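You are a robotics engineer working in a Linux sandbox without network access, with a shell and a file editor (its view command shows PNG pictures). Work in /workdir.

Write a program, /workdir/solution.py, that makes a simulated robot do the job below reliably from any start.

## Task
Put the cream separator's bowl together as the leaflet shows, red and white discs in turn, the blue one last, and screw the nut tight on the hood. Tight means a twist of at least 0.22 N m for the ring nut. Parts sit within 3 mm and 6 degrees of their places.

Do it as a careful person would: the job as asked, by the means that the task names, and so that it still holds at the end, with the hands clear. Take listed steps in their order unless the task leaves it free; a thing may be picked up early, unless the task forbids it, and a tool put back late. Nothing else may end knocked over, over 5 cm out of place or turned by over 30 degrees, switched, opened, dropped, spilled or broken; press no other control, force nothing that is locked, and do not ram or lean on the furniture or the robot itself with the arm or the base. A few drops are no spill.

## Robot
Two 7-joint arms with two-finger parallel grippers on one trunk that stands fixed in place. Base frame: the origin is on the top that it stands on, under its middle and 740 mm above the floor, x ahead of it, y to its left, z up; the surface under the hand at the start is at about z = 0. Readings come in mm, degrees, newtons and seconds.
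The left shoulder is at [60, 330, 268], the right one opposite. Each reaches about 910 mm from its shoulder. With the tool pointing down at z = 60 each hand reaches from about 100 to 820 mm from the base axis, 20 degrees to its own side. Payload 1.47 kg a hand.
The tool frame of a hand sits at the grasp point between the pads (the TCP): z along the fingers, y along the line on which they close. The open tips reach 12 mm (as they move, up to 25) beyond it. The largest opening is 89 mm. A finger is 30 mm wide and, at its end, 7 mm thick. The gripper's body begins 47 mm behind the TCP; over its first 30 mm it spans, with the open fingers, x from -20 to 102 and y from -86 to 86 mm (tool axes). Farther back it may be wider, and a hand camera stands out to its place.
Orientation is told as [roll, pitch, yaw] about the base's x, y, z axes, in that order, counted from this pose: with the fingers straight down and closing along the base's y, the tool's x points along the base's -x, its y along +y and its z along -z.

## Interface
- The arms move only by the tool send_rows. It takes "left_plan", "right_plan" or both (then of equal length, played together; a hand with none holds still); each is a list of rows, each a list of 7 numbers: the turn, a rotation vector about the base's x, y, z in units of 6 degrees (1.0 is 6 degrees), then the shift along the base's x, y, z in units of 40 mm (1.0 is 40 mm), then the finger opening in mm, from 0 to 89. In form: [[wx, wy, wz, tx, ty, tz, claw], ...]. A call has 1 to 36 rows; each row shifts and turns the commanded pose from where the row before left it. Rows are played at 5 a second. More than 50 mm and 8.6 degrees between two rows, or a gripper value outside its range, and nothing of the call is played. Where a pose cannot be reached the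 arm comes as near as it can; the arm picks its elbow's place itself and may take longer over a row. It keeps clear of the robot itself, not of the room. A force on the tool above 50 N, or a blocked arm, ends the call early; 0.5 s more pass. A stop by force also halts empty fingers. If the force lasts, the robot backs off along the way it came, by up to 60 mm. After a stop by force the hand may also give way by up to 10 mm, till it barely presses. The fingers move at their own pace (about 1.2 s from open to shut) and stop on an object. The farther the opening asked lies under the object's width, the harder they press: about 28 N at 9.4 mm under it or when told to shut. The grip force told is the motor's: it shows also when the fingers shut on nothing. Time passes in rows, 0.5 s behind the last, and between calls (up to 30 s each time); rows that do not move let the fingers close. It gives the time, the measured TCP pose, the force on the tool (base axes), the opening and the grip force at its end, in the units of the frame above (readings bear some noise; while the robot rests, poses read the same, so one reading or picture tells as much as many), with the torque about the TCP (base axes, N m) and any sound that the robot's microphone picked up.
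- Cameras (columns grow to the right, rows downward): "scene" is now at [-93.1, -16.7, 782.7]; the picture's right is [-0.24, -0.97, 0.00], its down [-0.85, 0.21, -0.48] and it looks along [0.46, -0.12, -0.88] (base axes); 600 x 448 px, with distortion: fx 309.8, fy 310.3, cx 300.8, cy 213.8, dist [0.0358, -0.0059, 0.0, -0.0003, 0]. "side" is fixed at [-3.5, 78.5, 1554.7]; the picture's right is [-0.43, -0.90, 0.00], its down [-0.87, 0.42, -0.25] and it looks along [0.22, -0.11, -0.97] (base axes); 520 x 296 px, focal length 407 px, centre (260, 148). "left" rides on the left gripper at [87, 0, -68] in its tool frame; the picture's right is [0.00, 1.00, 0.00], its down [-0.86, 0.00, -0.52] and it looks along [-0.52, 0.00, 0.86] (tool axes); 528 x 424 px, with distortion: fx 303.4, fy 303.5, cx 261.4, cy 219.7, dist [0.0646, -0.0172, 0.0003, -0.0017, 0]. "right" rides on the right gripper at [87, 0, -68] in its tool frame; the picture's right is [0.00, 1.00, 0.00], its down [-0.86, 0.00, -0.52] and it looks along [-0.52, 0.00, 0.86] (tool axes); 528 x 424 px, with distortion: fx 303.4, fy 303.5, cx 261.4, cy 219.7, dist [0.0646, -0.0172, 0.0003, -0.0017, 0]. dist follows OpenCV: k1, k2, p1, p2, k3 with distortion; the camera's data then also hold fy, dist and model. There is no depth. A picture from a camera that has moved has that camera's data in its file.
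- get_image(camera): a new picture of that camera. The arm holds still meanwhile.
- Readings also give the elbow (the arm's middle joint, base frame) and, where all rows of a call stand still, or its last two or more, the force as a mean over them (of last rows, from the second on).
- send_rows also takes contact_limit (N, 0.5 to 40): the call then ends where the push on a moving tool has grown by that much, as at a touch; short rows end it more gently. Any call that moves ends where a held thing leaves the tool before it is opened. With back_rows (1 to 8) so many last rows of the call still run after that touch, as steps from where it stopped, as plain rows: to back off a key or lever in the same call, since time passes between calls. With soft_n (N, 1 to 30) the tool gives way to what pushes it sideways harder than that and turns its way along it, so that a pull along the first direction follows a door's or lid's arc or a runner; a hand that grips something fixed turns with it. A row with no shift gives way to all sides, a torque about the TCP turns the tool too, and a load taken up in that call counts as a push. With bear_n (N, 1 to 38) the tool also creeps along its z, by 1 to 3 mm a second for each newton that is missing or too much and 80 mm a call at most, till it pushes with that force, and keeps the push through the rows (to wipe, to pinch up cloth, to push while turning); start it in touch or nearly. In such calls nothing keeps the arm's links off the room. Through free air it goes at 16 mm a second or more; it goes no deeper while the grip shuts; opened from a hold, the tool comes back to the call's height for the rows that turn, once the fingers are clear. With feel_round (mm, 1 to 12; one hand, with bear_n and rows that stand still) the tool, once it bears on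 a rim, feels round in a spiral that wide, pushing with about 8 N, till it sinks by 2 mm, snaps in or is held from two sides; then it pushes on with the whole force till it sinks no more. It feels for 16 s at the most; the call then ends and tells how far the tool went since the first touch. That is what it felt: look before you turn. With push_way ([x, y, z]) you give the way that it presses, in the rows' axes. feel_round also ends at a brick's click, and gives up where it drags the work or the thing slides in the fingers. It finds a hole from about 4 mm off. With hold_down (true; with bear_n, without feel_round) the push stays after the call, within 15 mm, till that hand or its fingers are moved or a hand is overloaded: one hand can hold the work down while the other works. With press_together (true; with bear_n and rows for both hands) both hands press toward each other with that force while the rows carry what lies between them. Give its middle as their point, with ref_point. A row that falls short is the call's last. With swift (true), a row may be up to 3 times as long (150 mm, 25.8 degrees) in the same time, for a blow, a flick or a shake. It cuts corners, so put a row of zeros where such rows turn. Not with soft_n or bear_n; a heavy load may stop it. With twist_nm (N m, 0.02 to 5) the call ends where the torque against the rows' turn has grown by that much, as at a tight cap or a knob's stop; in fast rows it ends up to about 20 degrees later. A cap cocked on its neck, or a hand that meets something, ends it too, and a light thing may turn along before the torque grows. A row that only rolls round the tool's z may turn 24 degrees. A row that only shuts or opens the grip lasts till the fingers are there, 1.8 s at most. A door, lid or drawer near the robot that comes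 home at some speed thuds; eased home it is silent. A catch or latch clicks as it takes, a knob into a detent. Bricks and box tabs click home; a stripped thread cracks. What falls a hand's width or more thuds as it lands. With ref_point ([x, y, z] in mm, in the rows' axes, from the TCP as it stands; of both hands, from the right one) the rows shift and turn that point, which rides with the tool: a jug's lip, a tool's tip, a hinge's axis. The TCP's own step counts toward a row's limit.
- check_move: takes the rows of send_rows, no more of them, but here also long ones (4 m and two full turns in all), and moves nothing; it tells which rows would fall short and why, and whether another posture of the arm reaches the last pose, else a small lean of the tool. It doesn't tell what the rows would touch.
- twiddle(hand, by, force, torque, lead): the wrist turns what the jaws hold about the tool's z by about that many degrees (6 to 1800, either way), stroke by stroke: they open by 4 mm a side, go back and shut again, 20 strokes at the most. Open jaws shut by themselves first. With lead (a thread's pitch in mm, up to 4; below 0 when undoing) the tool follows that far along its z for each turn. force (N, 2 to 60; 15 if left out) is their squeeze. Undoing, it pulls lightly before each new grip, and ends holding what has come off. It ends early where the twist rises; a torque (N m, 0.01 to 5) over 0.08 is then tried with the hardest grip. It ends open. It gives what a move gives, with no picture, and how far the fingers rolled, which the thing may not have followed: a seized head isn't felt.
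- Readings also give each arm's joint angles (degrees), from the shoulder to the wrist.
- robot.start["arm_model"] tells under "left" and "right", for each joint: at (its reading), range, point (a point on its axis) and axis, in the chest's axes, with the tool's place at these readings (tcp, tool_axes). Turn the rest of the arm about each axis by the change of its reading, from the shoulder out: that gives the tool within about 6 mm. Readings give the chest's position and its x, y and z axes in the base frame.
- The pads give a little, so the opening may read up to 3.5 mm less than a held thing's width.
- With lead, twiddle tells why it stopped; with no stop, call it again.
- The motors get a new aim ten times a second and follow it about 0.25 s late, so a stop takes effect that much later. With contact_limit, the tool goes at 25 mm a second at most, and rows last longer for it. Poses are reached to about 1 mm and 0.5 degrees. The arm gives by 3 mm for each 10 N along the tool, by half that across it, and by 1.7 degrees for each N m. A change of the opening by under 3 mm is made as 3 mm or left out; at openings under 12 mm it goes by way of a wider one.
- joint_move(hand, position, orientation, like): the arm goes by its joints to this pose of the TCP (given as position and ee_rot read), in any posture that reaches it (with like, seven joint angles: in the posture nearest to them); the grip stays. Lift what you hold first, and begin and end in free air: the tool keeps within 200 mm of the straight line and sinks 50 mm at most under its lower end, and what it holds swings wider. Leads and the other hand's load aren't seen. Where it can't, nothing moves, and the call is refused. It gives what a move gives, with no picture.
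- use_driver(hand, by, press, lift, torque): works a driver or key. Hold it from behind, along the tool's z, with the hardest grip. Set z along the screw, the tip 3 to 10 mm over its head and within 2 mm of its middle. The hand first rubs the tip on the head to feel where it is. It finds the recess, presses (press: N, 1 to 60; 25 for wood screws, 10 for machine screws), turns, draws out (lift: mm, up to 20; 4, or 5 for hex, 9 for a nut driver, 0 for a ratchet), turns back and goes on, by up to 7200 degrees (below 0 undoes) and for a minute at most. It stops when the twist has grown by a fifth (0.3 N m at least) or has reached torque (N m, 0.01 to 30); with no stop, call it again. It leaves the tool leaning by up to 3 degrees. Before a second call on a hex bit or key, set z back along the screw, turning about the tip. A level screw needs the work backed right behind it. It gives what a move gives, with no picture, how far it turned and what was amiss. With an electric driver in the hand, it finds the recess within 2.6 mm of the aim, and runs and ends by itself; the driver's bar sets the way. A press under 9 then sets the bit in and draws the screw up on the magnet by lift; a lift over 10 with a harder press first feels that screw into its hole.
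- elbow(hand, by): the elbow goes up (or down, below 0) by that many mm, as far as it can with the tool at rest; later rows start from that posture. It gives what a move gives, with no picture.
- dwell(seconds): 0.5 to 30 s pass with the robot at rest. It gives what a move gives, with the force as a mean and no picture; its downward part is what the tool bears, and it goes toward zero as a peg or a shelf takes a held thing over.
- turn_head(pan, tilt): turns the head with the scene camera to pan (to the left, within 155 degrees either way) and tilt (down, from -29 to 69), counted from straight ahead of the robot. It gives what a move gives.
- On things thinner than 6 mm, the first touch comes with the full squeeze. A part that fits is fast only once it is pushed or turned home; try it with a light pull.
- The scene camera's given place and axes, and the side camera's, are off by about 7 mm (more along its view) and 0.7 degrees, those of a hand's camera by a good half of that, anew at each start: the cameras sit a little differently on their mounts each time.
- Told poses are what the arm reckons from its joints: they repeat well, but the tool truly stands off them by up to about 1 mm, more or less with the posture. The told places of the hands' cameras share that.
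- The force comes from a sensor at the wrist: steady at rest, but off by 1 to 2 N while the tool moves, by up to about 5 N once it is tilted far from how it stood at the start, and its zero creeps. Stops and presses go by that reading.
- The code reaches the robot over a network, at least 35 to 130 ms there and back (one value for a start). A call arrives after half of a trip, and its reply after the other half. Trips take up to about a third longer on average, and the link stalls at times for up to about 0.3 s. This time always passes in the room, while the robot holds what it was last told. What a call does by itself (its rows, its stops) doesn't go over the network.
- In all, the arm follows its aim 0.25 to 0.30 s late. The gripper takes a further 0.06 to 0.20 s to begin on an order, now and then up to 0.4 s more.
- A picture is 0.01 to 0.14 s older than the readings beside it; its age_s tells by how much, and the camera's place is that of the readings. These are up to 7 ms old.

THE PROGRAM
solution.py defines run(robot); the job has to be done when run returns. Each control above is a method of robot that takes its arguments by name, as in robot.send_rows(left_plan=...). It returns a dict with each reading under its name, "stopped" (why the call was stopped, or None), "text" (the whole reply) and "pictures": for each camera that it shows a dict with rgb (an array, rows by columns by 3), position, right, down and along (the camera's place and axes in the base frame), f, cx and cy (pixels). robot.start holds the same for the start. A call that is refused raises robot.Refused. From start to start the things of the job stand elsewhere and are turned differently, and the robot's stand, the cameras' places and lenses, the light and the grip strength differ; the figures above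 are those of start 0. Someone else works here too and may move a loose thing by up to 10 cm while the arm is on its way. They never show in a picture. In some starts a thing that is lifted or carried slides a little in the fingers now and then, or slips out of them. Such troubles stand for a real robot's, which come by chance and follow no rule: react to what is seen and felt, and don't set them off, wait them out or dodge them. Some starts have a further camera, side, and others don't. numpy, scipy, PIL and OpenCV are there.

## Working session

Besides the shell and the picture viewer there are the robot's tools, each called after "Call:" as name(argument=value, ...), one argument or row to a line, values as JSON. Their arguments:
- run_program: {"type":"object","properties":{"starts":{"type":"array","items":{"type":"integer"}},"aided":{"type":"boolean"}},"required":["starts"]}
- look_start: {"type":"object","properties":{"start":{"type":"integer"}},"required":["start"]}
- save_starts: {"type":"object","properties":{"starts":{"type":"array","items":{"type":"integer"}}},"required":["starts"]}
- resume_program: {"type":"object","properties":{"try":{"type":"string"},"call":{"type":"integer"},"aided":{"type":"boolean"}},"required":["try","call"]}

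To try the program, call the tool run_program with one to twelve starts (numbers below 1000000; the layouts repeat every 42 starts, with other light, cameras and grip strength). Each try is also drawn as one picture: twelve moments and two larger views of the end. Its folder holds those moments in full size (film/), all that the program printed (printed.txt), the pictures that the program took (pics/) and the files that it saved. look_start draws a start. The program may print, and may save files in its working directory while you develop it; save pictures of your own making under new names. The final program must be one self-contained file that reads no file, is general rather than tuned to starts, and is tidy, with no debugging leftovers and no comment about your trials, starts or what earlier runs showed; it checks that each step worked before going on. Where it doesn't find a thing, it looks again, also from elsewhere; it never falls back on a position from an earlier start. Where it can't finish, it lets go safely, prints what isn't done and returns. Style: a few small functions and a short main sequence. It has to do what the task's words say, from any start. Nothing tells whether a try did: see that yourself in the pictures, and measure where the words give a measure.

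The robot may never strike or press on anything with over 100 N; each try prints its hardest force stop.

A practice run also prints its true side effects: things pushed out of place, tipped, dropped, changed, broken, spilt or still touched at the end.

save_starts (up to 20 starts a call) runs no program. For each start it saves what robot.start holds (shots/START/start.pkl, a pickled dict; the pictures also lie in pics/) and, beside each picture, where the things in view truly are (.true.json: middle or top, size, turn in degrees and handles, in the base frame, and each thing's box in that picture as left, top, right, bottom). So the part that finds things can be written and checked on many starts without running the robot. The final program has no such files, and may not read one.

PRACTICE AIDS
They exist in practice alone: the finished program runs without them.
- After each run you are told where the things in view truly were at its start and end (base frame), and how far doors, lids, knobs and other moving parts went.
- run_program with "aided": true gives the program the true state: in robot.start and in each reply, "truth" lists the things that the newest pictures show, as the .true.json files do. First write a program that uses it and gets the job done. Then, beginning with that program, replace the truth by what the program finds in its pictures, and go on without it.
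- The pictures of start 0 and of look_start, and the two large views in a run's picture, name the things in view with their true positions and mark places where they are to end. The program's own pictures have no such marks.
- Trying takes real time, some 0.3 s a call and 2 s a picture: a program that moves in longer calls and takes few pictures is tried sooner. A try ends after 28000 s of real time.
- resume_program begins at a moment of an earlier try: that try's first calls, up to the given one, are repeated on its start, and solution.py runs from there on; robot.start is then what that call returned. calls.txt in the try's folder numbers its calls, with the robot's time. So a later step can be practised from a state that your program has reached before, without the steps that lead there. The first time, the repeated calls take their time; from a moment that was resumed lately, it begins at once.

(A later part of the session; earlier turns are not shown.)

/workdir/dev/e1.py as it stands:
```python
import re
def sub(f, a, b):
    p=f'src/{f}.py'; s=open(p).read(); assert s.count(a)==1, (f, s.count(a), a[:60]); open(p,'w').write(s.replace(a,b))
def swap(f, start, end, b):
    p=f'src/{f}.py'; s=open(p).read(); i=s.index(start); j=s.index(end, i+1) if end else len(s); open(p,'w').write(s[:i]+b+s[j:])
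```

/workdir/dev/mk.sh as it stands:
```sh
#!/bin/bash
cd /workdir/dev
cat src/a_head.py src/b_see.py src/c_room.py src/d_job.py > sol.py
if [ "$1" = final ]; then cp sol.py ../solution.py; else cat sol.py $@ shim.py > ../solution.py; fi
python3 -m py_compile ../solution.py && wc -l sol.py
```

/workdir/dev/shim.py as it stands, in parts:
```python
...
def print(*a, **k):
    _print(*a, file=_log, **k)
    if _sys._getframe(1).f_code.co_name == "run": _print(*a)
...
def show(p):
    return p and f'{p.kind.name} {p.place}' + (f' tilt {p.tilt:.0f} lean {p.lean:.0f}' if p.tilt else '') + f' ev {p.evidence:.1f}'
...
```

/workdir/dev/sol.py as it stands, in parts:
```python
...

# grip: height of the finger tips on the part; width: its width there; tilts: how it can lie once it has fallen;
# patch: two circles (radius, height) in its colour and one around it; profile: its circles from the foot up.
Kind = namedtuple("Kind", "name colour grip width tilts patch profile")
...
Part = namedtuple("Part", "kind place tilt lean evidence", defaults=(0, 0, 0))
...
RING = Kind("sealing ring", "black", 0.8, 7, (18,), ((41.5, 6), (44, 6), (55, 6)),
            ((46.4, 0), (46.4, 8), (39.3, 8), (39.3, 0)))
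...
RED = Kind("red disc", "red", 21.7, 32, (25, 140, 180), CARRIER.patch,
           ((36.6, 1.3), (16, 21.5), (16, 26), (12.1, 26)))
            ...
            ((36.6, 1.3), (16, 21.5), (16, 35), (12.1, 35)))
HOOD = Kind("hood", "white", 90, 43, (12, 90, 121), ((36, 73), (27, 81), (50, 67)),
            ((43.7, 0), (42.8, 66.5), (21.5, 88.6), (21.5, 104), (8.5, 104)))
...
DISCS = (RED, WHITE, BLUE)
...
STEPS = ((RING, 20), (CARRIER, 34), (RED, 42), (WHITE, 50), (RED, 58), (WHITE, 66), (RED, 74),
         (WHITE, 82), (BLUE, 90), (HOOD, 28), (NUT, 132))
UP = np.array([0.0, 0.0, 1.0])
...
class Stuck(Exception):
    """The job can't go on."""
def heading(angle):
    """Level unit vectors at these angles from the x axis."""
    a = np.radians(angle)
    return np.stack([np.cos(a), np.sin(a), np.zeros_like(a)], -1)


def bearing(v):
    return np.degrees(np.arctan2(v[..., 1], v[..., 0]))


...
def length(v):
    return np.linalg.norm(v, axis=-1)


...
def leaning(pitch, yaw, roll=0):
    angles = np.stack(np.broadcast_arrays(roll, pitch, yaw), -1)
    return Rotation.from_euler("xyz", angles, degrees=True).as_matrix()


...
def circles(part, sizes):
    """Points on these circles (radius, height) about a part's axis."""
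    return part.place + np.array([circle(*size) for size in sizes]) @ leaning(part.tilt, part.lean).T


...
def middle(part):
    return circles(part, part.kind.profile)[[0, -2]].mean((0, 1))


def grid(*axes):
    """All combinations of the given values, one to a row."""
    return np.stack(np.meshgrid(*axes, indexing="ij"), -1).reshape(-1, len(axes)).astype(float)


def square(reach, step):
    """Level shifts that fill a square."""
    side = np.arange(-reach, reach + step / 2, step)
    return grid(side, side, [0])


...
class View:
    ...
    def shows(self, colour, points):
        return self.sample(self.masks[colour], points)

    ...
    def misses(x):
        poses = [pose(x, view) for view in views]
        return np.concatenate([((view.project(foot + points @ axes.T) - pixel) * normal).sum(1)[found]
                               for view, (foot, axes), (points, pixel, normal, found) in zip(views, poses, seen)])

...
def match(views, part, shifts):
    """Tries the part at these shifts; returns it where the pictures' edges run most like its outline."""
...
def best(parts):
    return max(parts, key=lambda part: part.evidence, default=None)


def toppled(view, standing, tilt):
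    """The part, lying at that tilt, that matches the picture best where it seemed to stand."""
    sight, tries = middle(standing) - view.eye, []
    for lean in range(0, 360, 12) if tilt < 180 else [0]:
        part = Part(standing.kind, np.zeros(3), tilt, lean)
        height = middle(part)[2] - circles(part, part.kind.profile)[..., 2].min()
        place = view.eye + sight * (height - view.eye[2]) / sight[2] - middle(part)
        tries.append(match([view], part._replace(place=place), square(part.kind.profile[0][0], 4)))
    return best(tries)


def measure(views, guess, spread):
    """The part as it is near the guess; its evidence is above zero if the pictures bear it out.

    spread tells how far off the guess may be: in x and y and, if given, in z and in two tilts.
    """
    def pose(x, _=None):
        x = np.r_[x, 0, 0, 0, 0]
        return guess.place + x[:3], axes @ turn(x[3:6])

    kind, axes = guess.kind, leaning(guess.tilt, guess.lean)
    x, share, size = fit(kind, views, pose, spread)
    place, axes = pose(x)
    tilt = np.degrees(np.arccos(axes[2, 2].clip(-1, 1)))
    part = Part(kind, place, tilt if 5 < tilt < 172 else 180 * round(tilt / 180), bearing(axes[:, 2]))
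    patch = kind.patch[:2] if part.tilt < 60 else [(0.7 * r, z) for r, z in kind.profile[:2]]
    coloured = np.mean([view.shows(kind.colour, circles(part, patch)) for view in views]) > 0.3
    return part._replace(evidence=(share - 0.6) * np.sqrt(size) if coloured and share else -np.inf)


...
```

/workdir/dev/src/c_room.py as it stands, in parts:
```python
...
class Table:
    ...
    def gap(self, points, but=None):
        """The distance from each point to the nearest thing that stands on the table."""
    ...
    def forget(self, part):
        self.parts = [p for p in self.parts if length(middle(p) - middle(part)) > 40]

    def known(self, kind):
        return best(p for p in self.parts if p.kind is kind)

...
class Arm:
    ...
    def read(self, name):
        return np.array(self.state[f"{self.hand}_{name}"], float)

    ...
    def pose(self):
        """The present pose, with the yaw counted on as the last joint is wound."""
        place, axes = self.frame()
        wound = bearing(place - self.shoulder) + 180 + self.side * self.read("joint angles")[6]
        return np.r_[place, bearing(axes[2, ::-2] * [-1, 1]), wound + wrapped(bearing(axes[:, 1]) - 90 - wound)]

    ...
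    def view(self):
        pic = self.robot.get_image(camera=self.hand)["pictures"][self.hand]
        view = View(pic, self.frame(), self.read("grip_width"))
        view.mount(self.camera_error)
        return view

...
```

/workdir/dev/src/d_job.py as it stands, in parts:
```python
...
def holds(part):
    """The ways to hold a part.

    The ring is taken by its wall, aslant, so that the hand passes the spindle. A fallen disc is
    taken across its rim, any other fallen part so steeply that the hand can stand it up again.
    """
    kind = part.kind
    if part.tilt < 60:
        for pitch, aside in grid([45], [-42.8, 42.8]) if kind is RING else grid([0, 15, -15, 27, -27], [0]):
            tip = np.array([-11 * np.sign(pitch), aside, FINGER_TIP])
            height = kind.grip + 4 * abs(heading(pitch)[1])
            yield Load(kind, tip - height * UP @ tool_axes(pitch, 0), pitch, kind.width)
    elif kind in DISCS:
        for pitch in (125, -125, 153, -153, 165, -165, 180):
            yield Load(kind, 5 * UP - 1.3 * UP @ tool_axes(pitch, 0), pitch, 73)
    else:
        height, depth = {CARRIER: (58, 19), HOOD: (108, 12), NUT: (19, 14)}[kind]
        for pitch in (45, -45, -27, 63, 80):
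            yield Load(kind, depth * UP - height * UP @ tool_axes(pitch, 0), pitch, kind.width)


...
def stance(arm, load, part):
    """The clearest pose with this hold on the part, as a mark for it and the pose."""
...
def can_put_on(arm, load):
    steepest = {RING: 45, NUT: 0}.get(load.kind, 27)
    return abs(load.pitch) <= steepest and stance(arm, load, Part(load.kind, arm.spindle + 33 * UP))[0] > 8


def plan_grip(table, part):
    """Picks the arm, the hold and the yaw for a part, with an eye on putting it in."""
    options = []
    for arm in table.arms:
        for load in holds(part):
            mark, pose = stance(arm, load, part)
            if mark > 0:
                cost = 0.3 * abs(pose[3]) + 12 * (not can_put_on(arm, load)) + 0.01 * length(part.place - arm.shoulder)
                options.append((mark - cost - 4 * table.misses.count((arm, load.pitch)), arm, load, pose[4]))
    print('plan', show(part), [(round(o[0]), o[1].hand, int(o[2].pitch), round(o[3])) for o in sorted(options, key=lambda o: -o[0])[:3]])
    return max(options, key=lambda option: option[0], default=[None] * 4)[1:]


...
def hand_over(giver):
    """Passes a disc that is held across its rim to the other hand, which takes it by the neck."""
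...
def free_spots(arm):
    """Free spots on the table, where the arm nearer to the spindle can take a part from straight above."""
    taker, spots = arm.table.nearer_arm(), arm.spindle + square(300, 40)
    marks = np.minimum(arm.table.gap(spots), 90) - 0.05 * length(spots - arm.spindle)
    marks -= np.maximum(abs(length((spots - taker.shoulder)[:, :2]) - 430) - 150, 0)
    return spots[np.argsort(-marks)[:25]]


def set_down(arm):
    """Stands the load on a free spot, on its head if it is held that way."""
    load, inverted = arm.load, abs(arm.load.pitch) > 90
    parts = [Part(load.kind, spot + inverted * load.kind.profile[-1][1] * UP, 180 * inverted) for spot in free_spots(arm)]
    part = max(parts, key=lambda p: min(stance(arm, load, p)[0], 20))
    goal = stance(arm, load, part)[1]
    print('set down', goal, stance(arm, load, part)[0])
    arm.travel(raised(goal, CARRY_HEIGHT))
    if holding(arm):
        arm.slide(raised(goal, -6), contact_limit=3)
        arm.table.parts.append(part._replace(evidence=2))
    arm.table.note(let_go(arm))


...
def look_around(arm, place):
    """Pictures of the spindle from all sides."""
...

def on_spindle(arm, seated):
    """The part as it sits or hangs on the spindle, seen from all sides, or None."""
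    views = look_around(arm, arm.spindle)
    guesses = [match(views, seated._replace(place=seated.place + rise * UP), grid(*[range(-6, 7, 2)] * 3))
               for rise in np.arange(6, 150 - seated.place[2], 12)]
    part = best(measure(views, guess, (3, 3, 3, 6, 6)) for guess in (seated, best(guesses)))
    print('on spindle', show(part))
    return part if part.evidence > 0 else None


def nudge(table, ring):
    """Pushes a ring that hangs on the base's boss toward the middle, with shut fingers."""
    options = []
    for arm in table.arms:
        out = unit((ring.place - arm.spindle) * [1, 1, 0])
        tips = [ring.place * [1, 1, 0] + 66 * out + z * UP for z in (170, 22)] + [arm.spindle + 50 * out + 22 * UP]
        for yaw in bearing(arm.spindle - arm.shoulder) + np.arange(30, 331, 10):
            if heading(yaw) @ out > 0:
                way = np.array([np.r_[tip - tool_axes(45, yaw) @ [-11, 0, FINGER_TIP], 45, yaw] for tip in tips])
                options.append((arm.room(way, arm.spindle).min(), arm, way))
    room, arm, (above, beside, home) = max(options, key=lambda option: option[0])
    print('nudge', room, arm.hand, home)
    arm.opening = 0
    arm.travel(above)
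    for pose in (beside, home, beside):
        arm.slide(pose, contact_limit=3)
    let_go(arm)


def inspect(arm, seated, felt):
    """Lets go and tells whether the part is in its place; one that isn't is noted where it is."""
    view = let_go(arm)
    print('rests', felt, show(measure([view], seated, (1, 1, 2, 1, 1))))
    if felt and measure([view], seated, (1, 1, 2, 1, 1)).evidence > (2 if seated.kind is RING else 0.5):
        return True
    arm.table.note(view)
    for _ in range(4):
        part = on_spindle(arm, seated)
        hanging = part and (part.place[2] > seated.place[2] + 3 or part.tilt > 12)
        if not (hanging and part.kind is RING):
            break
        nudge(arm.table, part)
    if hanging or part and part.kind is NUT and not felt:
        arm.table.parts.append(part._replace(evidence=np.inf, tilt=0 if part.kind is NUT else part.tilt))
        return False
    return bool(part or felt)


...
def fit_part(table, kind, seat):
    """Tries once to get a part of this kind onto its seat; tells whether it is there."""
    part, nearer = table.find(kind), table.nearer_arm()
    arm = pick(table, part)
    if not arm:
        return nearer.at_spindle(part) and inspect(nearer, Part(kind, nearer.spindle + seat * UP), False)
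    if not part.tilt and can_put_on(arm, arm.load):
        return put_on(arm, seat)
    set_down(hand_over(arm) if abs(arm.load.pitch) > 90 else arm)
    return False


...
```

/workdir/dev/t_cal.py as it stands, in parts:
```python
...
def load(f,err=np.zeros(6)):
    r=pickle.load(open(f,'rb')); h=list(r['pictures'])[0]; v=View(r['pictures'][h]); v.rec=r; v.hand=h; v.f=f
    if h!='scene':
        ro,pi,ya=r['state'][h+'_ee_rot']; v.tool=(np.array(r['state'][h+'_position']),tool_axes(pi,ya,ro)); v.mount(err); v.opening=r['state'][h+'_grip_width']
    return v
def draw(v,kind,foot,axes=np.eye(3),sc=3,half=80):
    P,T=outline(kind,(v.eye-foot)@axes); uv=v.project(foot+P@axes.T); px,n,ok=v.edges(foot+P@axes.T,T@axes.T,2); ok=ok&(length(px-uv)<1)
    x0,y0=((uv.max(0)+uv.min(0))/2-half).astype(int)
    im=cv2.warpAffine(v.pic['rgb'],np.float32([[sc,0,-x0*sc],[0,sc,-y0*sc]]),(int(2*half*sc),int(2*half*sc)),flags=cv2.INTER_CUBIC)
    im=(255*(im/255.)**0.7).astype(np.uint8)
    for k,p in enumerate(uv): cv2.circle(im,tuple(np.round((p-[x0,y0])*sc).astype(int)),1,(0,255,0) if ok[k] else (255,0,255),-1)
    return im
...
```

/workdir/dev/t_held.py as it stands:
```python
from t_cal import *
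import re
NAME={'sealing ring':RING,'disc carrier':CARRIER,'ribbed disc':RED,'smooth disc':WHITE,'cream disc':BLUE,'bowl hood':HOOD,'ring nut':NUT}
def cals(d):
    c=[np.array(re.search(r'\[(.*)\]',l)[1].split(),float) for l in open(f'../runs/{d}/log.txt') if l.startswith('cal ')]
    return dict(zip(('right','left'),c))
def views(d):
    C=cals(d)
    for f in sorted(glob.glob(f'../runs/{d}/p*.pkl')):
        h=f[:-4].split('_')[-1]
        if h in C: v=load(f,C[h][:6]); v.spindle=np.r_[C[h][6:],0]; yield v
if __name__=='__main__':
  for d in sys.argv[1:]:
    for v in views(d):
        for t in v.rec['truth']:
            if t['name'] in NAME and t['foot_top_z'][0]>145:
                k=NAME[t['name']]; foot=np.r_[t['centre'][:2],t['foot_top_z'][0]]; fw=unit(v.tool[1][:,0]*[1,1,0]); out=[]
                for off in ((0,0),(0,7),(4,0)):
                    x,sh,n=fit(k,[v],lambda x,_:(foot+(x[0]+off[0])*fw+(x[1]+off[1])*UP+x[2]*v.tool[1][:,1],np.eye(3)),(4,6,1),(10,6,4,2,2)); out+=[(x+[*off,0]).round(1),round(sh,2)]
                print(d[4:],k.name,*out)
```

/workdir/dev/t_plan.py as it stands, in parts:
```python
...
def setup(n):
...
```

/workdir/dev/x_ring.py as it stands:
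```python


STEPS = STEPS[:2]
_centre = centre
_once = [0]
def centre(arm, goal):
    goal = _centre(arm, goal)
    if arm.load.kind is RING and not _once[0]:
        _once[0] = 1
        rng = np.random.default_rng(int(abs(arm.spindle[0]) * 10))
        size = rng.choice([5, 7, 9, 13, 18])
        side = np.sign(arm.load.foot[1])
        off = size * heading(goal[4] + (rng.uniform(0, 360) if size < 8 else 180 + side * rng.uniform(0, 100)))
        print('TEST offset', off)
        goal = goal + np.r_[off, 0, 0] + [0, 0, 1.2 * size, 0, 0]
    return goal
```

```bash
cd /workdir/dev && W=250 ./lg 024_start24 | sed -n '/^plan disc carrier/,$p' | grep -v 'travel>follow\|park>follow' | sed -E 's/ E \[[^]]*\]//' | head -90
```

```text
plan disc carrier [144.1 181.3 0.] ev 4.2 [(24, 'left', -15, 119), (20, 'left', -27, 99), (17, 'left', 27, 19)]
[120] pick>look_closely>view p029 [('disc carrier', [144, 181, 42], 0, 0)]
seen disc carrier [144.3 180.5 0.] ev 4.8
[121] pick>grip>slide t217 l [148. 173.8 138.1] [0. -14.8 119.4] F [0.2 -0.4 1.] w 41.3 J [48 -44 12 166 8 72 -8] 
[122] pick>grip>view p030 [('disc carrier', [144, 181, 42], 0, 0)]
last look disc carrier [144.2 180.6 0.] ev 4.9
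[123] pick>grip>slide t220 l [142.9 184.7 92.9] [0. -14.9 119.4] F [0.1 -0.7 0.7] w 41.3 J [49 -40 14 172 9 63 -8] 
[124] pick>grip>set_fingers t222 l [142.9 184.5 93.] [-0.3 -15.2 119.5] F [0.1 -0.7 0.9] w 22.8 J [49 -40 14 172 9 63 -7] 
[125] pick>lift>slide t223 l [142.4 183.9 101.2] [0.4 -15.1 119.3] F [0. -0.7 0.] w 22.8 J [49 -42 13 171 9 65 -8] 
[126] pick>lift>slide t224 l [142.8 185. 203.7] [0.2 -15.1 119.4] F [0.2 -0.7 0.5] w 8.4 J [48 -51 10 158 6 87 -8] STOP the held thing left the tool
[127] let_go>release>set_fingers t226 l [143. 184.7 204.] [0.1 -15.1 119.4] F [0.1 -0.7 0.7] w 38.4 J [48 -51 10 158 6 87 -8] 
[128] pick>let_go>slide t227 l [142.8 185. 219.3] [0.1 -15.1 119.4] F [0.3 -0.5 0.5] w 38.4 J [48 -51 10 156 6 90 -8] 
[129] pick>let_go>set_fingers t229 l [142.8 184.9 219.2] [0.1 -15.1 119.4] F [0.2 -0.6 0.6] w 88.8 J [48 -51 10 156 6 90 -8] 
[130] pick>let_go>view p031 []
plan disc carrier [259. 102.3 0.] ev 1.8 [(28, 'left', 0, 141), (27, 'right', 0, 245), (22, 'right', -15, 245)]
[132] pick>look_closely>view p032 [('smooth disc', [259, 103, 13], 0, 0)]
seen disc carrier [259. 102. 0.] ev 0.9
[133] pick>grip>slide t237 l [258.5 102.3 135.] [0. 0.2 141.2] F [0.5 -0.6 0.9] w 41.3 J [37 -26 13 158 8 48 4] 
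[134] pick>grip>view p033 [('smooth disc', [259, 103, 13], 0, 0)]
last look disc carrier [258.9 102.1 0.] ev -0.1
[135] pick>grip>slide t240 l [258.8 101.5 90.] [-0.2 -0.4 141.2] F [0.3 -0.4 0.7] w 41.3 J [36 -18 14 161 7 38 5] 
[136] pick>grip>set_fingers t241 l [258.8 101.5 90.] [-0.2 -0.4 141.2] F [0.3 -0.5 0.2] w 8.9 J [36 -18 14 161 7 38 5] 
[137] let_go>release>set_fingers t243 l [258.8 101.5 89.9] [-0.2 -0.4 141.2] F [0.2 -0.3 0.7] w 38.9 J [36 -18 14 161 7 38 5] 
[138] pick>let_go>slide t244 l [259.3 102.2 220.1] [0.1 -0.4 141.2] F [0.4 -0.5 0.5] w 38.9 J [36 -33 11 148 7 66 4] 
[139] pick>let_go>set_fingers t246 l [259.3 102.1 220.] [0.1 -0.5 141.2] F [0.5 -0.7 0.4] w 88.8 J [36 -33 11 148 7 66 4] 
[140] pick>let_go>view p034 [('smooth disc', [259, 103, 13], 0, 0)]
plan disc carrier [179.4 -279.4 0.] ev 1.6 [(20, 'right', -27, 203), (0, 'right', -15, 203), (-2, 'right', 27, 323)]
[146] pick>look_closely>view p035 [('smooth disc', [177, -279, 13], 0, 0)]
seen disc carrier [176.8 -279.1 0.] ev 0.9
[147] pick>grip>slide t262 r [199.1 -270.1 139.2] [-0.4 -26.8 -157.] F [0.3 0. 0.3] w 40.3 J [-14 -43 37 161 18 84 -21] 
[148] pick>grip>view p036 [('smooth disc', [177, -279, 13], 0, 0)]
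last look disc carrier [177. -279. 0.] ev -0.0
[149] pick>grip>slide t266 r [179.3 -278.2 94.6] [0.1 -27. -157.2] F [0.3 0. 0.5] w 40.3 J [-12 -42 40 169 22 76 -20] 
[150] pick>grip>set_fingers t267 r [179.3 -278.2 94.6] [0.1 -27. -157.2] F [0.4 0. 0.4] w 9.1 J [-12 -42 40 169 22 76 -20] 
[151] let_go>release>set_fingers t268 r [179.3 -278.2 94.5] [0.1 -27. -157.2] F [0.3 0. 0.4] w 39.1 J [-12 -42 40 169 22 76 -20] 
[152] pick>let_go>slide t270 r [179.2 -278. 219.6] [0.2 -26.9 -157.3] F [0.4 -0.1 0.2] w 39.1 J [-13 -53 28 154 13 102 -23] 
[153] pick>let_go>set_fingers t272 r [179.3 -278. 219.4] [0.2 -27. -157.3] F [0.4 -0.1 0.3] w 88.8 J [-13 -53 28 154 13 102 -23] 
[154] pick>let_go>view p037 [('smooth disc', [177, -279, 13], 0, 0)]
[157] survey>glance>head_view p038 
[160] find>survey>view p039 []
[163] find>survey>view p040 [('ribbed disc', [470, 197, 13], 0, 0)]
[166] find>survey>view p041 []
[173] find>survey>view p042 [('bowl hood', [379, -524, 52], 0, 0)]
[176] find>survey>view p043 []
[179] find>survey>view p044 [('smooth disc', [259, 103, 13], 0, 0)]
plan disc carrier [259.7 102.1 0.] ev 3.0 [(25, 'right', 0, 215), (22, 'left', 0, 161), (21, 'left', 15, 171)]
[183] pick>look_closely>view p045 [('smooth disc', [259, 103, 13], 0, 0)]
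seen disc carrier [259.6 102.4 0.] ev 0.1
[184] pick>grip>slide t335 r [259.7 101.7 135.4] [-0.3 -0.2 -144.4] F [0.3 0.2 0.] w 41.3 J [25 10 41 124 -8 49 36] 
[185] pick>grip>view p046 [('smooth disc', [259, 103, 13], 0, 0)]
last look disc carrier [259.7 102.1 0.] ev 0.5
[186] pick>grip>slide t338 r [259.6 102. 89.3] [0. 0.1 -144.9] F [0.5 0. 0.1] w 41.3 J [28 16 38 126 -15 42 41] 
[187] pick>grip>set_fingers t340 r [259.6 102. 89.2] [0. 0.1 -144.9] F [0.3 0. 0.] w 8.4 J [28 16 38 126 -15 42 41] 
[188] let_go>release>set_fingers t341 r [259.4 102.2 90.2] [0. 0.1 -144.9] F [0.5 0.1 0.] w 38.4 J [28 16 38 126 -15 42 41] 
[189] pick>let_go>slide t343 r [259.8 102.4 219.8] [0. 0.1 -144.9] F [0.4 0.1 -0.1] w 38.4 J [24 2 42 116 -2 62 32] 
[190] pick>let_go>set_fingers t345 r [259.8 102.5 219.7] [0. 0.1 -144.9] F [0.5 0.1 -0.1] w 88.8 J [24 2 42 116 -2 62 32] 
[191] pick>let_go>view p047 [('smooth disc', [259, 103, 13], 0, 0)]
plan disc carrier [160.9 89.2 36.1] tilt 106 lean -163 ev 2.9 []
[195] survey>glance>head_view p048 
[197] find>survey>view p049 []
[200] find>survey>view p050 []
[203] find>survey>view p051 [('ribbed disc', [470, 197, 13], 0, 0)]
[209] find>survey>view p052 []
[212] find>survey>view p053 []
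[215] find>survey>view p054 []
plan disc carrier [149.9 95.7 35.7] tilt 105 lean -162 ev 2.1 []
[219] survey>glance>head_view p055 
[221] find>survey>view p056 []
[224] find>survey>view p057 []
[227] find>survey>view p058 []
[232] find>survey>view p059 []
[235] find>survey>view p060 []
[238] find>survey>view p061 []
plan disc carrier [159.1 89.4 34.] tilt 105 lean -163 ev 3.0 []
plan disc carrier [179.9 -279.1 0.] ev 1.5 [(16, 'right', -27, 203), (1, 'right', -15, 203), (-2, 'right', 27, 83)]
[242] pick>look_closely>view p062 [('smooth disc', [177, -279, 13], 0, 0)]
seen disc carrier [177.2 -278.6 0.] ev 0.5
[243] pick>grip>slide t447 r [200.1 -269.9 139.5] [-0.2 -27. -157.] F [1. 0.1 0.5] w 41.3 J [10 -35 13 162 6 80 -6] 
[244] pick>grip>view p063 [('smooth disc', [177, -279, 13], 0, 0)]
last look disc carrier [177.1 -279.1 0.] ev -0.2
[245] pick>grip>slide t450 r [178.3 -278.6 94.1] [0. -27.1 -156.9] F [1. 0. 0.5] w 41.3 J [12 -35 13 170 7 72 -6] 
[246] pick>grip>set_fingers t451 r [178.2 -278.6 95.1] [0. -27.1 -156.9] F [0.8 0.1 0.3] w 8.4 J [12 -35 13 170 7 72 -6] 
[247] let_go>release>set_fingers t453 r [178.2 -278.6 95.] [0. -27.1 -156.9] F [0.9 0.1 0.5] w 39.1 J [12 -35 13 170 7 72 -6] 
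[248] pick>let_go>slide t454 r [178.5 -277.9 219.9] [0. -27.1 -156.9] F [1. 0. 0.4] w 39.1 J [11 -47 10 155 4 99 -7] 
[249] pick>let_go>set_fingers t456 r [178.6 -277.8 219.8] [0. -27.1 -156.9] F [1.1 -0.1 0.4] w 88.8 J [11 -47 10 155 4 99 -7] 
[250] pick>let_go>view p064 [('smooth disc', [177, -279, 13], 0, 0)]
[253] survey>glance>head_view p065 
[256] find>survey>view p066 []
[259] find>survey>view p067 [('ribbed disc', [470, 197, 13], 0, 0)]
[262] find>survey>view p068 []
```

```bash
cd /workdir/dev && cat > t_hang.py <<'EOF'
from t_held import *
import os
def groups(d):
    C=cals(d); L=open(f'../runs/{d}/log.txt').read().split('\n'); cur=[]
    for l in L:
        m=re.search(r'on_spindle>look_around>view (p\d+)',l)
        if m: cur.append(m[1])
        if l.startswith('on spindle'):
            if 'sealing' in l:
                fs=[glob.glob(f'../runs/{d}/{c}_*')[0] for c in cur]; h=fs[0][:-4].split('_')[-1]
                yield [load(f,C[h][:6]) for f in fs], np.r_[C[h][6:],0]
            cur=[]
    for h in C:
        fs=[f for f in sorted(glob.glob(f'../runs/{d}/p0[01]*_{h}.pkl')) if 'calibrate' in pickle.load(open(f,'rb'))['who']]
        yield [load(f,C[h][:6]) for f in fs], np.r_[C[h][6:],0]
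ims=[]
for d in sys.argv[1:]:
    for V,sp in groups(d):
        t=[(t['centre'],t['tilt']) for t in V[0].rec['truth'] if t['name']=='sealing ring']
        seated=Part(RING,sp+20*UP); t0=time.time()
        G=[Part(RING,sp+26*UP+tilt/2*heading(lean),tilt,lean) for tilt,lean in grid([9,14,19],range(0,360,20))]
        G=[match(V,g,grid(*[range(-6,7,2)]*3)) for g in G]
        a,b=(measure(V,g,(3,3,3,6,6)) for g in (seated,best(G)))
        print(d,sp,t,'| seated',a.place,round(a.tilt),round(a.evidence,1),'| hang',b.place,round(b.tilt),round(b.evidence,1),round(time.time()-t0,1))
        if t and t[0][0][2]>20: ims.append(np.hstack([draw(v,RING,b.place,leaning(b.tilt,b.lean),sc=2) for v in V]))
cv2.imwrite('/tmp/m.png',np.vstack(ims)[...,::-1])
EOF
python3 t_hang.py 023_start24 024_start24 024_start26 024_start28 024_start29
```

```text
023_start24 [279.4 -50.5   0. ] [([276.0, -53.0, 31.0], 9)] | seated [280.94 -49.98  17.2 ] 0 -3.4 | hang [275.79 -52.64  27.4 ] 10 3.4 1.2
023_start24 [280.3 -50.5   0. ] [([121.0, -102.0, 4.0], 0)] | seated [280.24 -50.22  19.36] 0 -inf | hang [279.75 -50.34  19.74] 0 -inf 1.2
023_start24 [279.4 -50.5   0. ] [([121.0, -102.0, 4.0], 0)] | seated [279.26 -50.71  18.94] 0 -inf | hang [279.16 -50.85  19.41] 5 -inf 1.1
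024_start24 [279.5 -50.6   0. ] [([289.0, -59.0, 30.0], 18)] | seated [279.76 -50.79  17.78] 0 -3.6 | hang [279.25 -50.53  15.88] 0 -3.6 1.2
024_start24 [280.2 -50.6   0. ] [([121.0, -102.0, 4.0], 0)] | seated [279.89 -50.48  19.57] 0 -inf | hang [279.53 -50.46  20.07] 5 -inf 1.2
024_start24 [279.5 -50.6   0. ] [([121.0, -102.0, 4.0], 0)] | seated [279.18 -50.77  18.71] 0 -inf | hang [279.06 -50.67  18.56] 0 -inf 1.2
024_start26 [ 329.9 -199.9    0. ] [([337.0, -211.0, 30.0], 18)] | seated [ 330.16 -199.64   16.26] 0 -inf | hang [ 336.14 -209.58   25.74] 18 4.9 1.2
024_start26 [ 329.8 -199.8    0. ] [([296.0, -95.0, 4.0], 0)] | seated [ 329.85 -199.95   16.51] 0 -inf | hang [ 329.76 -199.61   17.72] 0 -inf 1.1
024_start26 [ 329.9 -199.9    0. ] [([296.0, -95.0, 4.0], 0)] | seated [ 329.95 -200.01   15.94] 0 -inf | hang [ 329.84 -200.25   17.22] 0 -inf 1.2
024_start28 [ 330.1 -100.1    0. ] [([340.0, -99.0, 31.0], 13)] | seated [ 330.45 -100.18   19.59] 6 -2.4 | hang [338.82 -98.71  26.88] 13 5.4 1.2
024_start28 [ 330.1 -100.1    0. ] [([166.0, 16.0, 4.0], 0)] | seated [330.32 -99.9   18.4 ] 0 -inf | hang [330.13 -99.58  19.16] 6 -inf 1.1
024_start28 [329.6 -99.3   0. ] [([166.0, 16.0, 4.0], 0)] | seated [329.63 -99.16  16.27] 0 -inf | hang [329.61 -99.21  16.22] 0 -inf 1.2
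024_start29 [330.4  -1.2   0. ] [([344.0, -2.0, 30.0], 20)] | seated [330.95  -1.42  19.32] 5 -inf | hang [330.64  -0.01  18.06] 7 -inf 1.2
024_start29 [330.4  -1.2   0. ] [([165.0, 63.0, 4.0], 0)] | seated [330.32  -1.1   17.17] 0 -inf | hang [330.2   -0.92  17.95] 0 -inf 1.2
024_start29 [331.   -0.6   0. ] [([165.0, 63.0, 4.0], 0)] | seated [331.07  -0.69  16.84] 0 -inf | hang [330.97  -0.64  17.32] 0 -inf 1.2
```

```bash
cd /workdir/dev && python3 - <<'EOF'
s=open('t_hang.py').read()
s=s.replace("""        G=[Part(RING,sp+26*UP+tilt/2*heading(lean),tilt,lean) for tilt,lean in grid([9,14,19],range(0,360,20))]
        G=[match(V,g,grid(*[range(-6,7,2)]*3)) for g in G]
""","""        G=[Part(RING,sp+26*UP+off*heading(lean),min(1.6*off,20),lean) for off,lean in grid(range(3,22,3),range(0,360,10))]
        G=[g._replace(evidence=np.mean([v.shows('black',circles(g,RING.patch[:2])) for v in V])) for g in G]; print(best(G)[1:])
""")
open('t_hang.py','w').write(s)
EOF
python3 t_hang.py 023_start24 024_start24 024_start26 024_start28 024_start29
```

```text
(array([276.4, -55.7,  26. ]), np.float64(9.600000000000001), np.float64(240.0), np.float64(0.86875))
023_start24 [279.4 -50.5   0. ] [([276.0, -53.0, 31.0], 9)] | seated [280.94 -49.98  17.2 ] 0 -3.4 | hang [275.96 -53.36  27.77] 12 0.7 0.3
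(array([290.69, -44.5 ,  26.  ]), np.float64(19.200000000000003), np.float64(30.0), np.float64(0.3625))
023_start24 [280.3 -50.5   0. ] [([121.0, -102.0, 4.0], 0)] | seated [280.24 -50.22  19.36] 0 -inf | hang [289.61 -45.45  26.34] 12 -6.8 0.3
(array([290.89, -60.14,  26.  ]), 20, np.float64(320.0), np.float64(0.3875))
023_start24 [279.4 -50.5   0. ] [([121.0, -102.0, 4.0], 0)] | seated [279.26 -50.71  18.94] 0 -inf | hang [289.42 -59.43  27.07] 20 -8.8 0.3
(array([287.21, -59.79,  26.  ]), np.float64(19.200000000000003), np.float64(310.0), np.float64(0.90625))
024_start24 [279.5 -50.6   0. ] [([289.0, -59.0, 30.0], 18)] | seated [279.76 -50.79  17.78] 0 -3.6 | hang [286.85 -59.14  25.04] 17 4.9 0.3
(array([290.59, -44.6 ,  26.  ]), np.float64(19.200000000000003), np.float64(30.0), np.float64(0.38125))
024_start24 [280.2 -50.6   0. ] [([121.0, -102.0, 4.0], 0)] | seated [279.89 -50.48  19.57] 0 -inf | hang [289.53 -45.52  26.38] 12 -7.1 0.3
(array([290.78, -54.7 ,  26.  ]), np.float64(19.200000000000003), np.float64(340.0), np.float64(0.4))
024_start24 [279.5 -50.6   0. ] [([121.0, -102.0, 4.0], 0)] | seated [279.18 -50.77  18.71] 0 -inf | hang [289.54 -53.62  27.74] 12 -7.2 0.3
(array([ 335.9 , -210.29,   26.  ]), np.float64(19.200000000000003), np.float64(300.0), np.float64(0.88125))
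024_start26 [ 329.9 -199.9    0. ] [([337.0, -211.0, 30.0], 18)] | seated [ 330.16 -199.64   16.26] 0 -inf | hang [ 336.12 -209.58   25.73] 18 5.2 0.3
(array([ 341.08, -203.9 ,   26.  ]), np.float64(19.200000000000003), np.float64(340.0), np.float64(0.3375))
024_start26 [ 329.8 -199.8    0. ] [([296.0, -95.0, 4.0], 0)] | seated [ 329.85 -199.95   16.51] 0 -inf | hang [ 339.75 -203.38   27.32] 13 -inf 0.3
(array([ 341.39, -209.54,   26.  ]), 20, np.float64(320.0), np.float64(0.34375))
024_start26 [ 329.9 -199.9    0. ] [([296.0, -95.0, 4.0], 0)] | seated [ 329.95 -200.01   15.94] 0 -inf | hang [ 339.46 -208.37   27.57] 20 -8.1 0.3
(array([338.96, -98.54,  26.  ]), np.float64(14.4), np.float64(10.0), np.float64(0.89375))
024_start28 [ 330.1 -100.1    0. ] [([340.0, -99.0, 31.0], 13)] | seated [ 330.45 -100.18   19.59] 6 -2.4 | hang [338.8  -98.67  26.8 ] 13 5.1 0.3
(array([ 344.87, -102.7 ,   26.  ]), 20, np.float64(350.0), np.float64(0.35))
024_start28 [ 330.1 -100.1    0. ] [([166.0, 16.0, 4.0], 0)] | seated [330.32 -99.9   18.4 ] 0 -inf | hang [ 342.17 -101.49   31.18] 20 -inf 0.3
(array([ 331.68, -111.12,   26.  ]), np.float64(19.200000000000003), np.float64(280.0), np.float64(0.34375))
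024_start28 [329.6 -99.3   0. ] [([166.0, 16.0, 4.0], 0)] | seated [329.63 -99.16  16.27] 0 -inf | hang [ 331.45 -110.28   27.41] 16 -8.8 0.3
(array([342.4,  -1.2,  26. ]), np.float64(19.200000000000003), np.float64(0.0), np.float64(0.825))
024_start29 [330.4  -1.2   0. ] [([344.0, -2.0, 30.0], 20)] | seated [330.95  -1.42  19.32] 5 -inf | hang [342.77  -2.13  25.33] 21 4.1 0.3
(array([340.79,  -7.2 ,  26.  ]), np.float64(19.200000000000003), np.float64(330.0), np.float64(0.38125))
024_start29 [330.4  -1.2   0. ] [([165.0, 63.0, 4.0], 0)] | seated [330.32  -1.1   17.17] 0 -inf | hang [340.03  -5.95  29.12] 15 -8.2 0.3
(array([336.13, -14.7 ,  26.  ]), 20, np.float64(290.0), np.float64(0.375))
024_start29 [331.   -0.6   0. ] [([165.0, 63.0, 4.0], 0)] | seated [331.07  -0.69  16.84] 0 -inf | hang [335.91 -12.26  28.99] 22 -8.6 0.3
```

```bash
cd /workdir/dev && cat > ed.py <<'EOF'
from e1 import *
sub('b_see','''    patch = kind.patch[:2] if part.tilt < 60 else [(0.7 * r, z) for r, z in kind.profile[:2]]
    coloured = np.mean([view.shows(kind.colour, circles(part, patch)) for view in views]) > 0.3
    return part._replace(evidence=(share - 0.6) * np.sqrt(size) if coloured and share else -np.inf)
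''','''    return part._replace(evidence=(share - 0.6) * np.sqrt(size) if share and colouring(views, part) > 0.3 else -np.inf)
''')
sub('b_see','''def measure(views''','''def colouring(views, part):
    """The share of the part that shows in its colour."""
    patch = part.kind.patch[:2] if part.tilt < 60 else [(0.7 * r, z) for r, z in part.kind.profile[:2]]
    return np.mean([view.shows(part.kind.colour, circles(part, patch)) for view in views])


def measure(views''')
sub('b_see','''        part = Part(standing.kind, np.zeros(3), tilt, lean)
        height = middle(part)[2] - circles(part, part.kind.profile)[..., 2].min()
        place = view.eye + sight * (height - view.eye[2]) / sight[2] - middle(part)
        tries.append(match([view], part._replace(place=place), square(part.kind.profile[0][0], 4)))
''','''        part = lying(standing.kind, np.zeros(3), tilt, lean)
        shift = view.eye + sight * (middle(part) - view.eye)[2] / sight[2] - middle(part)
        tries.append(match([view], part._replace(place=part.place + shift), square(part.kind.profile[0][0], 4)))
''')
sub('a_head','''def grid(*axes):''','''def lying(kind, spot, tilt, lean):
    """A part that rests on the table at this tilt, with its foot over the spot."""
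    part = Part(kind, spot, tilt, lean)
    return part._replace(place=spot - min(circles(part, kind.profile)[..., 2].min(), 0) * UP)


def grid(*axes):''')
sub('a_head','(12, 90, 121)','(12, 121, 90)')
sub('a_head','''# grip: height of the finger tips on the part; width: its width there; tilts: how it can lie once it has fallen;
# patch: two circles (radius, height) in its colour and one around it; profile: its circles from the foot up.''',
'''# grip: height of the finger tips on the part; width: its width there; tilts: how it can lie, the steadiest way last;
# patch: two circles (radius, height) in its colour and one around it; profile: its circles from the foot up.''')
sub('d_job','''    The ring is taken by its wall, aslant, so that the hand passes the spindle. A fallen disc is
    taken across its rim, any other fallen part so steeply that the hand can stand it up again.
''','''    The ring is taken by its wall, aslant, so that the hand passes the spindle. A fallen disc is taken
    across its rim. Other fallen parts can be stood up at a pitch under 90; at more they can only be moved.
''')
sub('d_job','for pitch in (45, -45, -27, 63, 80):','for pitch in (45, -45, -27, 63, 80, 100, 125):')
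swap('d_job','''            if mark > 0:
                cost''','''    print('plan\'''','''            if mark > 0:
                mark -= 12 * (not can_put_on(arm, load)) + 40 * (abs(load.pitch) > 90) + 0.3 * abs(pose[3])
                mark -= 0.01 * length(part.place - arm.shoulder) + 4 * table.misses.count((arm, load.pitch))
                options.append((mark, arm, load, pose[4]))
''')
swap('d_job','def set_down(','''    goal = stance(arm, load, part)[1]
    print('set down''','''def set_down(arm):
    """Puts the load on a free spot, upright if the hold allows it."""
    load = arm.load
    tilt = load.kind.tilts[-1] if abs(load.pitch) > 90 else 0
    parts = [lying(load.kind, spot, tilt, bearing(spot - arm.shoulder) + 120 * arm.side) for spot in free_spots(arm)]
    part = max(parts, key=lambda p: min(stance(arm, load, p)[0], 20))
''')
sub('d_job','''    set_down(hand_over(arm) if abs(arm.load.pitch) > 90 else arm)''','''    set_down(hand_over(arm) if kind in DISCS and abs(arm.load.pitch) > 90 else arm)''')
swap('d_job','def on_spindle(','def nudge(','''def on_spindle(arm, seated):
    """The part as it sits or hangs on the spindle, seen from all sides, or None."""
    views, spread = look_around(arm, arm.spindle), (3, 3, 3, 6, 6)
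    if seated.kind is RING:
        rings = [Part(RING, seated.place + 6 * UP + off * heading(lean), min(1.6 * off, 20), lean)
                 for off, lean in grid(range(4, 22, 2), range(0, 360, 10))]
        other = best(ring._replace(evidence=colouring(views, ring) - 0.65) for ring in [seated, *rings])
    else:
        guesses = [seated._replace(place=seated.place + rise * UP) for rise in np.arange(6, 150 - seated.place[2], 12)]
        other = measure(views, best(match(views, guess, grid(*[range(-6, 7, 2)] * 3)) for guess in guesses), spread)
    part = best([measure(views, seated, spread), other])
    print('on spindle', show(part), '|', show(other))
    return part if part.evidence > 0 else None


''')
sub('d_job','''    if felt and measure([view], seated, (1, 1, 2, 1, 1)).evidence > (2 if seated.kind is RING else 0.5):''','''    if felt and seated.kind is not RING and measure([view], seated, (1, 1, 2, 1, 1)).evidence > 0.5:''')
EOF
python3 ed.py && ./mk.sh && cat t_plan.py | head -40; grep '^wall' ../runs/024_start24/log.txt
```

```text
1029 sol.py
import pickle,json,glob,sys,numpy as np,io,contextlib
from multiprocessing import Pool
import sol as S
from sol import *
S.show=lambda p:''
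np.set_printoptions(precision=0,suppress=True,linewidth=200)
NAME={'sealing ring':RING,'disc carrier':CARRIER,'ribbed disc':RED,'smooth disc':WHITE,'cream disc':BLUE,'bowl hood':HOOD,'ring nut':NUT}
class Fake:
    def __init__(s,n): s.start=pickle.load(open(f'../shots/{n}/start.pkl','rb'))
    def get_image(s,camera): return s.start
    def turn_head(s,**k): pass
def setup(n):
    t=Table(Fake(n)); t.find_bounds(); t.note(t.head_view()); b=t.known(BASE)
    tr={}
    for f in glob.glob(f'../shots/{n}/pics/*.true.json'):
        j=json.load(open(f)); j=j if isinstance(j,list) else j.get('things',j)
        for o in j:
            if o['name'] in NAME: tr[tuple(o['centre'])]=o
    t.parts=[Part(NAME[o['name']],np.r_[o['centre'][:2],0.],evidence=3) for o in tr.values()]
    if not b: return None
    t.built=[b]
    for a in t.arms: a.spindle=b.place
    return t
def one(n):
    try: t=setup(n)
    except Stuck as e: return f'{n} stuck {e}'
    if not t: return f'{n} no base'
    out=[]
    for kind,seat in STEPS:
        p=t.known(kind)
        if p:
            with contextlib.redirect_stdout(io.StringIO()): arm,load,yaw=plan_grip(t,p)
            if not arm: out.append(f'{kind.name} {p.place} NONE {max(stance(a,l,p)[0] for a in t.arms for l in holds(p)):.0f}')
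            else:
                m=stance(arm,load,p)[0]
                if m<12 or not can_put_on(arm,load): out.append(f'{kind.name} {p.place} {arm.hand[0]}{load.pitch:.0f} m{m:.0f}'+' via'*(not can_put_on(arm,load)))
            t.forget(p)
        t.built.append(Part(kind,t.arms[0].spindle+seat*UP))
    return f'{n} {t.built[0].place[:2]} wall {np.array(t.wall)}: '+'; '.join(out)
if __name__=='__main__':
wall (np.float64(0.0), np.float64(718.0)) leaflet (array([ 400., -100.,    0.]), np.float64(9.0))
```

```bash
cd /workdir/dev && cat > t_fall.py <<'EOF'
from t_plan import *
import os
def one(n):
    try: t=setup(n)
    except Stuck as e: return []
    if not t: return []
    out=[]; rng=np.random.default_rng(n)
    for kind,seat in STEPS:
        p=t.known(kind)
        if p:
            t.forget(p)
            if kind is not RING:
              for k in range(3):
                for _ in range(50):
                    a=rng.uniform(0,1)*(k>0); spot=p.place*(1-a)+a*t.built[0].place+np.r_[rng.normal(0,50,2),0]
                    q=lying(kind,spot,kind.tilts[-1] if kind not in DISCS else kind.tilts[1+k%2],rng.uniform(0,360))
                    if t.gap(circles(q,kind.profile).reshape(-1,3)).min()>0: break
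                with contextlib.redirect_stdout(io.StringIO()): arm,load,yaw=plan_grip(t,q)
                out.append((kind.name,q.tilt,'none' if not arm else 'move' if kind not in DISCS and abs(load.pitch)>90 else 'ok',n,q.place,round(q.lean),round(max(stance(a,l,q)[0] for a in t.arms for l in holds(q))) if not arm else 0, round(t.gap(circles(q,kind.profile).reshape(-1,3)).min())))
        t.built.append(Part(kind,t.arms[0].spindle+seat*UP))
    return out
if __name__=='__main__':
    from collections import Counter
    ns=[int(d) for d in os.listdir('../shots') if d.isdigit() and int(d)<30]
    R=sum(Pool(4).map(one,ns),[])
    for k,v in sorted(Counter(r[:3] for r in R).items()): print(k,v)
    print([(r[0][:5],r[6],r[7]) for r in R if r[2]=='none'])
EOF
time python3 t_fall.py
```

```text
('blue disc', 121, 'none') 6
('blue disc', 121, 'ok') 54
('blue disc', 180, 'ok') 30
('disc carrier', 106, 'move') 30
('disc carrier', 106, 'none') 16
('disc carrier', 106, 'ok') 44
('hood', 90, 'move') 19
('hood', 90, 'none') 18
('hood', 90, 'ok') 53
('red disc', 140, 'none') 21
('red disc', 140, 'ok') 159
('red disc', 180, 'none') 1
('red disc', 180, 'ok') 89
('ring nut', 90, 'move') 22
('ring nut', 90, 'none') 18
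('ring nut', 90, 'ok') 50
('white disc', 140, 'none') 24
('white disc', 140, 'ok') 154
('white disc', 180, 'ok') 89
[('disc ', -7, 48), ('white', -6, 13), ('ring ', -2, 7), ('ring ', -5, 61), ('red d', -17, 67), ('hood', -8, 13), ('hood', -3, 8), ('hood', -2, 7), ('red d', -8, 3), ('white', -10, 20), ('white', -1, 15), ('hood', -3, 157), ('hood', -15, 1), ('ring ', -4, 101), ('red d', -1, 12), ('disc ', -17, 6), ('white', -14, 21), ('white', -6, 9), ('hood', -9, 26), ('hood', -12, 19), ('white', -5, 28), ('disc ', -19, 4), ('disc ', -12, 7), ('red d', -22, 64), ('hood', -6, 1), ('disc ', -15, 1), ('red d', -1, 11), ('white', -9, 3), ('white', -10, 12), ('hood', 0, 31), ('disc ', -20, 3), ('red d', -4, 8), ('white', -2, 36), ('hood', -24, 9), ('ring ', -7, 22), ('ring ', -19, 6), ('white', -19, 36), ('ring ', -5, 146), ('red d', -9, 51), ('white', -6, 5), ('red d', -11, 6), ('hood', -6, 14), ('ring ', -2, 29), ('ring ', -3, 66), ('red d', -18, 0), ('ring ', -2, 1), ('red d', -5, 14), ('white', -1, 18), ('hood', -3, 142), ('disc ', -5, 15), ('disc ', -17, 10), ('red d', 0, 10), ('white', -5, 11), ('blue ', -37, 19), ('ring ', -12, 14), ('white', -4, 10), ('red d', -26, 10), ('disc ', 0, 32), ('disc ', -14, 13), ('disc ', -7, 2), ('white', -2, 14), ('hood', -4, 5), ('hood', -10, 10), ('red d', -22, 3), ('blue ', -17, 2), ('ring ', -30, 30), ('white', -5, 13), ('red d', -9, 2), ('blue ', -16, 20), ('blue ', -1, 29), ('hood', -4, 81), ('red d', -2, 23), ('ring ', -6, 102), ('red d', -20, 5), ('red d', -3, 39), ('hood', -2, 9), ('red d', -8, 3), ('ring ', -9, 48), ('ring ', -1, 8), ('disc ', -7, 38), ('disc ', -3, 16), ('white', -8, 28), ('blue ', -15, 15), ('disc ', -13, 18), ('disc ', -3, 28), ('disc ', -7, 6), ('hood', -1, 47), ('red d', 0, 4), ('red d', -6, 5), ('white', -25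, 64), ('white', -26, 45), ('white', -115, 260), ('white', -171, 279), ('blue ', -13, 13), ('white', -9, 8), ('white', -3, 5), ('hood', -31, 13), ('ring ', -15, 6), ('white', -128, 261), ('ring ', -8, 23), ('red d', -3, 9), ('ring ', -27, 72), ('ring ', -13, 15), ('red d', -39, 2)]
real	1m31.927s
user	2m46.865s
sys	0m11.437s
```

```bash
cd /workdir/dev && cat > ed.py <<'EOF'
from e1 import *
swap('d_job','''            if mark > 0:
                mark -=''','''    print('plan\'''','''            if mark > -10:      # the spheres are this much wider than the arm
                mark -= 60 * (mark < 0) + 40 * (abs(load.pitch) > 90) + 12 * (not can_put_on(arm, load))
                mark -= 0.3 * abs(pose[3]) + 0.01 * length(part.place - arm.shoulder)
                options.append((mark - 4 * table.misses.count((arm, load.pitch)), arm, load, pose[4]))
''')
s=open('x_ring.py').read().replace('STEPS = STEPS[:2]\n','''_fit_part = fit_part
def fit_part(table, kind, seat):
    if kind is RED or len(table.misses) > 4: raise Stuck('test over')
    table.misses.append(None)
    return _fit_part(table, kind, seat)
''')
open('x_ring.py','w').write(s)
EOF
python3 ed.py && ./mk.sh x_ring.py
```

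```text
1029 sol.py
```

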